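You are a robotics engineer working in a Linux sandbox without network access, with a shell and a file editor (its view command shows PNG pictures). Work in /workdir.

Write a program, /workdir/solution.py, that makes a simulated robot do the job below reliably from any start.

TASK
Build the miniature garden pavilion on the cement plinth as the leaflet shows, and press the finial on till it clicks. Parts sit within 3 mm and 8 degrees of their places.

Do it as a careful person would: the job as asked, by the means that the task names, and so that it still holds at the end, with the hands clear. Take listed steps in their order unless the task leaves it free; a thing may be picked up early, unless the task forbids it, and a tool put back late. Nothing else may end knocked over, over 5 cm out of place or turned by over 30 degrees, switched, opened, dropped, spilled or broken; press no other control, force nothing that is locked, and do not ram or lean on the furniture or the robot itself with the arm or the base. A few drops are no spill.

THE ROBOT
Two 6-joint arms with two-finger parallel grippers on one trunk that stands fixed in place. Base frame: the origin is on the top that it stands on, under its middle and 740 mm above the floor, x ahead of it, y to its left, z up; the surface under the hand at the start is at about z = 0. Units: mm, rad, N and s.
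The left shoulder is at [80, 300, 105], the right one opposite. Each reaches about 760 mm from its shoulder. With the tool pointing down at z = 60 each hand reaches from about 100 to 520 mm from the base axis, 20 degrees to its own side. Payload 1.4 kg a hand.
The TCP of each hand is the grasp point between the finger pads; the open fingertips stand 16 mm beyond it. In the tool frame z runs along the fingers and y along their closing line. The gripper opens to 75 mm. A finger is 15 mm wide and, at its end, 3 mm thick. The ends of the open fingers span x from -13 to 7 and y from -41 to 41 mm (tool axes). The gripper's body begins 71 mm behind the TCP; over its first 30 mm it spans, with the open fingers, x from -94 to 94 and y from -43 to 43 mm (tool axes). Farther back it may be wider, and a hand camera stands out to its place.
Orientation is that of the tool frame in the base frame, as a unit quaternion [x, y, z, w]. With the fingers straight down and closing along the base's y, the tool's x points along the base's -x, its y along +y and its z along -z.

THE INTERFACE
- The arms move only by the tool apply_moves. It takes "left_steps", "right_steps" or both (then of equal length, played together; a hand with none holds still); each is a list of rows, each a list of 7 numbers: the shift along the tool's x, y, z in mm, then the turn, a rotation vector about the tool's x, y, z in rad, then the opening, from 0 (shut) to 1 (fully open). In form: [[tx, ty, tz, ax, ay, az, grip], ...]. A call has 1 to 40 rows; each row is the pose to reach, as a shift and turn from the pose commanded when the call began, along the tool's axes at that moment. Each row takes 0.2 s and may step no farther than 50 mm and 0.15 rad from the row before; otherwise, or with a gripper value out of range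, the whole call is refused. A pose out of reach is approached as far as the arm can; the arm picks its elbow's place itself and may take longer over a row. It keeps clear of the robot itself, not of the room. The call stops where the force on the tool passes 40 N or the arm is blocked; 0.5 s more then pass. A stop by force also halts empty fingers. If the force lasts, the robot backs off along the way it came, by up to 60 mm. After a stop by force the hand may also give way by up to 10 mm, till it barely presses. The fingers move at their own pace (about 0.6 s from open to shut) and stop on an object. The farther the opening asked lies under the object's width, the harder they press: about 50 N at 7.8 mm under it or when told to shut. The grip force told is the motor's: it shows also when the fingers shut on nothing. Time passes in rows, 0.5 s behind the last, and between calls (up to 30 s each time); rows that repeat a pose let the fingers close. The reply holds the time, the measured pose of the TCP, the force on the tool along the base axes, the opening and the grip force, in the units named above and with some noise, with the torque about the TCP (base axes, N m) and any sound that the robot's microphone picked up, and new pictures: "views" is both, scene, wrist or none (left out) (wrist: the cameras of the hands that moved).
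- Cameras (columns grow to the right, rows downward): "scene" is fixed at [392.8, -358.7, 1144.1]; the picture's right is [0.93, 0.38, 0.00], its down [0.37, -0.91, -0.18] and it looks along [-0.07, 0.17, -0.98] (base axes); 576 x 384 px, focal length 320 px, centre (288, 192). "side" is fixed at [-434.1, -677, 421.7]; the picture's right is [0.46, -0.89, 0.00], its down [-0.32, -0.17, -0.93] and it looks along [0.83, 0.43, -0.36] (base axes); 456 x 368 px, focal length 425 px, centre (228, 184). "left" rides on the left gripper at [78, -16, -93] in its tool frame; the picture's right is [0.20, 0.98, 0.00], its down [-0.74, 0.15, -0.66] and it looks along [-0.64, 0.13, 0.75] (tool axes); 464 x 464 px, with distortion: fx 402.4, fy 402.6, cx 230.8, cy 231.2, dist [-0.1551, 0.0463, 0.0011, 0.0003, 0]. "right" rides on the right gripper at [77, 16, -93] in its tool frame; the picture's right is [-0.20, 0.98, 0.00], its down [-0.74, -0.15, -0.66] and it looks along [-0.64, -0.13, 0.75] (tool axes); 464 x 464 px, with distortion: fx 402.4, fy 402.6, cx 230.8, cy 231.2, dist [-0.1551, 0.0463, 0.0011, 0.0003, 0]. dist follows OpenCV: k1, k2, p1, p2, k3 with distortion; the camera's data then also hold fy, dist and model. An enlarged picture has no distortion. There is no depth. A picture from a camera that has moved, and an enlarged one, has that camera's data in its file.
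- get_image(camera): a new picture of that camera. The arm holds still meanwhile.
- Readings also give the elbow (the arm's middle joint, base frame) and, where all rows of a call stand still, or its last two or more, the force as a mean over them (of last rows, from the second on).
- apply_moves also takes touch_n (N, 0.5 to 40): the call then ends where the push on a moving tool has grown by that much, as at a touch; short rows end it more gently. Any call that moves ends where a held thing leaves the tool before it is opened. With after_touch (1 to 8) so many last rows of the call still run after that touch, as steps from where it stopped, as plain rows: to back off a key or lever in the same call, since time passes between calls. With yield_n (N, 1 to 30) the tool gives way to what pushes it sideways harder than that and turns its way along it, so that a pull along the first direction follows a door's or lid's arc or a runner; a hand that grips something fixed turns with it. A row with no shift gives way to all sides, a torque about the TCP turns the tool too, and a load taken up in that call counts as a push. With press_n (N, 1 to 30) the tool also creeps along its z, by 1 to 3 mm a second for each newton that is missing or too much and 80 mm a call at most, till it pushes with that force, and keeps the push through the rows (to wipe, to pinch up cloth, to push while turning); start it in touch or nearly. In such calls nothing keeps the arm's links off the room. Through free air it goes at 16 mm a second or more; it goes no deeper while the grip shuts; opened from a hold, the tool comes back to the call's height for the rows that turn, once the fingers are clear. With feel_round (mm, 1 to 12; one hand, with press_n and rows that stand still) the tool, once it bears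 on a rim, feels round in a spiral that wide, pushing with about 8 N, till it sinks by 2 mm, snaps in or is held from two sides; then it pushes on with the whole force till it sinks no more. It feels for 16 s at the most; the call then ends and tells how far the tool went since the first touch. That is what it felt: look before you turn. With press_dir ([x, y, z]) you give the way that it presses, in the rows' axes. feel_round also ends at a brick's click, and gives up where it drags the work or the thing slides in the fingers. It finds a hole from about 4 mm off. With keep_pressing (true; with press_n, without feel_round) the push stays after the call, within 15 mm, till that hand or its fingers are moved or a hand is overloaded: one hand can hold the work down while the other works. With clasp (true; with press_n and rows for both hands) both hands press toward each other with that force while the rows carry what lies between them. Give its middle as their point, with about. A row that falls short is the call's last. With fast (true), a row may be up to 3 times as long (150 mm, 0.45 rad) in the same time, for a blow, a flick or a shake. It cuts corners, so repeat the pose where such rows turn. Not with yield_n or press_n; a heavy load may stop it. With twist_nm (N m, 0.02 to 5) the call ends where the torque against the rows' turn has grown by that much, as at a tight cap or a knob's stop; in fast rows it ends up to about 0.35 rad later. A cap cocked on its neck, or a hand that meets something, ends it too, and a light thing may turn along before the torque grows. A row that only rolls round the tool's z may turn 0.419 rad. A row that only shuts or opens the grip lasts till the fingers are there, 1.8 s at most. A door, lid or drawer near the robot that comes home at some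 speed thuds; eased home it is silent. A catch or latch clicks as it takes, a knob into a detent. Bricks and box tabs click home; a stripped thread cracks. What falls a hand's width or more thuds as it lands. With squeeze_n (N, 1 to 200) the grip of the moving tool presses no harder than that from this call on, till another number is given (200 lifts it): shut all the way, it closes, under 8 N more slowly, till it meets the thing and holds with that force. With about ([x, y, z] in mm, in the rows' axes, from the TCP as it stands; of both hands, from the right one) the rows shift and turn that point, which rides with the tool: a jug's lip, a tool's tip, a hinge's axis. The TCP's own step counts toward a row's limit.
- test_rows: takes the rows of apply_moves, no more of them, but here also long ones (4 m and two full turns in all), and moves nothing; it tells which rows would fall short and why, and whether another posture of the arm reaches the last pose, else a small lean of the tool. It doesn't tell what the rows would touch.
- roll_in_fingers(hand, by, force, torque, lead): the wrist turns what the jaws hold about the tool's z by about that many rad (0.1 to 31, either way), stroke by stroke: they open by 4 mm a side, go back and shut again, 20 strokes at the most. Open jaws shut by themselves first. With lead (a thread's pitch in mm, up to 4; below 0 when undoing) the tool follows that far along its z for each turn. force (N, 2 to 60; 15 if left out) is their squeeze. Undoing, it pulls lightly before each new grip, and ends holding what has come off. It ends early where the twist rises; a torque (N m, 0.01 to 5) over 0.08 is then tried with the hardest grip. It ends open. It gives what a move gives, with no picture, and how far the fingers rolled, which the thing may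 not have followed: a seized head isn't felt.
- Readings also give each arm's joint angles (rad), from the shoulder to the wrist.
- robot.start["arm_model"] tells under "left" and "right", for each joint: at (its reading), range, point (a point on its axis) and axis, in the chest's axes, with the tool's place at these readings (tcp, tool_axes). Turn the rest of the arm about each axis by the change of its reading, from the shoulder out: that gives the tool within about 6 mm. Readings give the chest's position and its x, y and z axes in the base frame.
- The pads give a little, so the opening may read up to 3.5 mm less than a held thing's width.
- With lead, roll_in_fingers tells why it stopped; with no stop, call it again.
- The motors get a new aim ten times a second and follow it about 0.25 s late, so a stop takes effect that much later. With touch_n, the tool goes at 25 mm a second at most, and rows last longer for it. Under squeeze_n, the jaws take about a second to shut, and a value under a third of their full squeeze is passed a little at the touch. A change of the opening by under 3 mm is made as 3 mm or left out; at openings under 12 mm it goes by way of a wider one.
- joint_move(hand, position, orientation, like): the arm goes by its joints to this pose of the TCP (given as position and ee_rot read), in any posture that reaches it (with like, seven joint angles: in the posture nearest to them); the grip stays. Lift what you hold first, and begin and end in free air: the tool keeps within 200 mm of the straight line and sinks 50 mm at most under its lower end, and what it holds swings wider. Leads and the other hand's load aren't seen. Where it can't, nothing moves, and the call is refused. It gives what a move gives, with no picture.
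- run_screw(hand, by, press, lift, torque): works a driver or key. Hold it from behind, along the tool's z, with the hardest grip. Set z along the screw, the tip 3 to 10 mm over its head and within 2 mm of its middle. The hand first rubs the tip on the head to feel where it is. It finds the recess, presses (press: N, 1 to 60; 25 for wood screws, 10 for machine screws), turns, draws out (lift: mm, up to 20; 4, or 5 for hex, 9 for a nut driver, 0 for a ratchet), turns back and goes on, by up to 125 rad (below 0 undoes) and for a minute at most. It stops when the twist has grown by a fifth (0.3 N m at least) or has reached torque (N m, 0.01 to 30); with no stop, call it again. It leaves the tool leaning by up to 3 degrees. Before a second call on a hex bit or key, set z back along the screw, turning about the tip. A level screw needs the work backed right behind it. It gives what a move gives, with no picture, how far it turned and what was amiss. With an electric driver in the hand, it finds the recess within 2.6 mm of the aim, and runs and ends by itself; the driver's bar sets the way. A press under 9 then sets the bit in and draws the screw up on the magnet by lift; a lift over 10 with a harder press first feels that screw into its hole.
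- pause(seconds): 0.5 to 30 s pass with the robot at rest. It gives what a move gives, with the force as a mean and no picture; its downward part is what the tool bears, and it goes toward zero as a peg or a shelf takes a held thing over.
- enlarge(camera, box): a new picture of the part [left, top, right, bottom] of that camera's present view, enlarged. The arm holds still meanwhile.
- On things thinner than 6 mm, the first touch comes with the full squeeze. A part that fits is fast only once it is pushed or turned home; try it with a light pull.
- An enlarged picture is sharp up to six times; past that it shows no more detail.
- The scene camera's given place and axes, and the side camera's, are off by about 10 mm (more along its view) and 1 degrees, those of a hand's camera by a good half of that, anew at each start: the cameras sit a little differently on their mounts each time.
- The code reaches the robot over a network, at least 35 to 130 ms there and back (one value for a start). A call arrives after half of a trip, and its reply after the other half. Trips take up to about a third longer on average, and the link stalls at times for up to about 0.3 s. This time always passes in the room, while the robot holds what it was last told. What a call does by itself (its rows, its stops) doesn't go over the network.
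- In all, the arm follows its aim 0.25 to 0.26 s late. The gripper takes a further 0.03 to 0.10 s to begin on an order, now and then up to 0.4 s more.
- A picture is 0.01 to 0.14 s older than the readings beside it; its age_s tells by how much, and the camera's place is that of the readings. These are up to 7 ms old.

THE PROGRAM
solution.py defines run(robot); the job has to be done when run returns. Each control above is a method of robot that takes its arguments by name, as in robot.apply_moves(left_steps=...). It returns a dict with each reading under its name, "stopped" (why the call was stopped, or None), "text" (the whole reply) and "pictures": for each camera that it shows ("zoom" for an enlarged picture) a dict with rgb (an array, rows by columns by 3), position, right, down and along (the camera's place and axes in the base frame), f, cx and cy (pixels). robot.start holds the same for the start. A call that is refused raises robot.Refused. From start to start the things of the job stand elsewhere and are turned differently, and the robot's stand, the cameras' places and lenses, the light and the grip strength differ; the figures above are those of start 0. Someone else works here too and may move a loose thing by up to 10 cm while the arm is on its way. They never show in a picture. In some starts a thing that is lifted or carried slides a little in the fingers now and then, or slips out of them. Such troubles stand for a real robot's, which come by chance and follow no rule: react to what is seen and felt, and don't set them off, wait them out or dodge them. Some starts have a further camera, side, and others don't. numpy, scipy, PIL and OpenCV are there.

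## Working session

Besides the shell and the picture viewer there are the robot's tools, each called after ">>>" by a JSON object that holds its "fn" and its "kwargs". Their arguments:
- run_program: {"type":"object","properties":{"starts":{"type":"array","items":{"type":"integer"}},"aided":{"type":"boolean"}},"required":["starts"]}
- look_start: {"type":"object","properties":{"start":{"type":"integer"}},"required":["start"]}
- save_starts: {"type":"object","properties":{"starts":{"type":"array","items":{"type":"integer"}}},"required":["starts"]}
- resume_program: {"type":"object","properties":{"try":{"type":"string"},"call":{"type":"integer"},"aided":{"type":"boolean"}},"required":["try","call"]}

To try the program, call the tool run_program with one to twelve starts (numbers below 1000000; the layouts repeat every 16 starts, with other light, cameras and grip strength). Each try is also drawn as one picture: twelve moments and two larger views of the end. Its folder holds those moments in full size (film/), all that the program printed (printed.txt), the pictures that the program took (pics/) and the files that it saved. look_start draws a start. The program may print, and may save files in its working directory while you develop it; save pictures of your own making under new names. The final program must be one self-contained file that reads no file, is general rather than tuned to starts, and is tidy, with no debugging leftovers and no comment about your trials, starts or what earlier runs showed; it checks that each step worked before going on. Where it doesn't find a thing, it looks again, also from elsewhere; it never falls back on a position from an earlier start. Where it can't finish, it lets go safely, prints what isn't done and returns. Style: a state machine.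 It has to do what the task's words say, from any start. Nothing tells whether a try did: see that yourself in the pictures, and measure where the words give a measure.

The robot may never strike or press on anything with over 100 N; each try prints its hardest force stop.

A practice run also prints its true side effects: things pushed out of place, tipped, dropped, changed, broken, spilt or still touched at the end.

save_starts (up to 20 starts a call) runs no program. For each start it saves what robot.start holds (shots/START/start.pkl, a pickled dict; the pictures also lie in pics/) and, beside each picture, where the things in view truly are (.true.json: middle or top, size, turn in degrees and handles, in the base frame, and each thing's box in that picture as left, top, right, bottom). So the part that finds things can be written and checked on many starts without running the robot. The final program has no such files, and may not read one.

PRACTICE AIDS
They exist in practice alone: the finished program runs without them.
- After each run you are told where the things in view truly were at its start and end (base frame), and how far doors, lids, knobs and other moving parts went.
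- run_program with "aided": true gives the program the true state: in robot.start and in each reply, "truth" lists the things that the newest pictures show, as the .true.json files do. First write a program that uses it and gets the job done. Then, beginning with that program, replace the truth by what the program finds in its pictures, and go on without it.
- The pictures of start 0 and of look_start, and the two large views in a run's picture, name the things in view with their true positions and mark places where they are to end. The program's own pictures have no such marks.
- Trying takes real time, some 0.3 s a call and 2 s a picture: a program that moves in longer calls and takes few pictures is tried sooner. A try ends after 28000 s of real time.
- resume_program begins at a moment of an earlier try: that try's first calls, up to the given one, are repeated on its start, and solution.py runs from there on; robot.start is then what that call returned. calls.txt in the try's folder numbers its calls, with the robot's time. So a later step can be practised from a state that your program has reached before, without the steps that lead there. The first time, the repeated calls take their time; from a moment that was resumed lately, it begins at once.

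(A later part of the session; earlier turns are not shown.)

View /workdir/view/m.png

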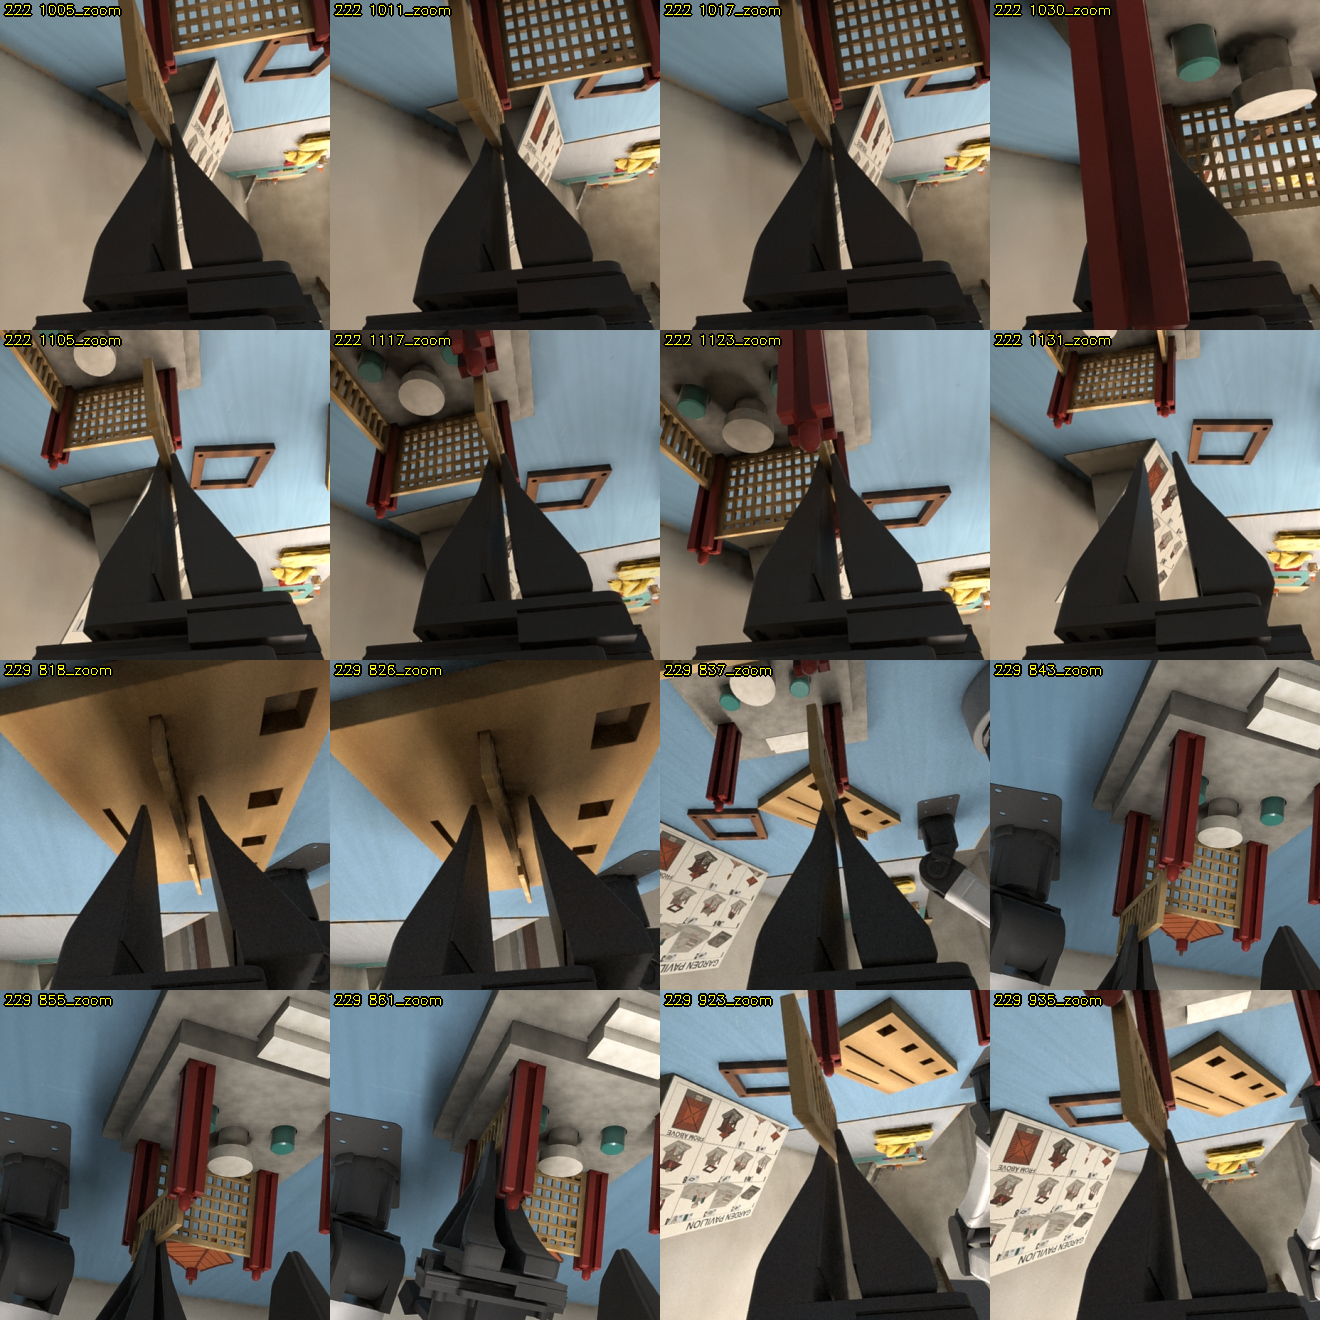

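```bash
cd /workdir && for d in runs/070_start2* runs/071_start2*; do cmp -s $d/solution.py solution.py && v=same || v=DIFFERENT; echo "$d [$v]: $(grep -v 'is in its place' $d/printed.txt | tr '\n' '|')"; done
```

```text
runs/070_start214 [same]: The pavilion is built, and the finial has clicked on.|
runs/070_start215 [same]: The pavilion is built, and the finial has clicked on.|
runs/070_start216 [same]: withdraw: the right arm was stopped: row 12 (row 12: joint 4 at its end (1 is at the shoulder); short by 4.0 mm and 0.0 rad)|The pavilion is built, and the finial has clicked on.|
runs/070_start217 [same]: The pavilion is built, and the finial has clicked on.|
runs/070_start218 [same]: The pavilion is built, and the finial has clicked on.|
runs/070_start219 [same]: The pavilion is built, and the finial has clicked on.|
runs/070_start220 [same]: The pavilion is built, and the finial has clicked on.|
runs/070_start221 [same]: hover: the left arm was stopped: row 6 (row 6: joint 4 at its end (1 is at the shoulder); short by 4.0 mm and 0.0 rad)|recover: it found no way there; nothing moved|The pavilion is built, and the finial has clicked on.|
runs/071_start222 [same]: pick: the miniature table is not where it was|The pavilion is built, and the finial has clicked on.|
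runs/071_start223 [same]: reach: the step block is not under the fingers|withdraw: the grooved post does not go into its place|The pavilion is built, and the finial has clicked on.|
runs/071_start224 [same]: The pavilion is built, and the finial has clicked on.|
runs/071_start225 [same]: reach: the beam frame is not under the fingers|The pavilion is built, and the finial has clicked on.|
runs/071_start226 [same]: pick: the step block is not where it was|pick: the step block is not where it was|The pavilion is built, and the finial has clicked on.|
runs/071_start227 [same]: pick: the small roof is not where it was|The pavilion is built, and the finial has clicked on.|
runs/071_start228 [same]: pick: the step block is not where it was|The pavilion is built, and the finial has clicked on.|
runs/071_start229 [same]: The pavilion is built, and the finial has clicked on.|
```

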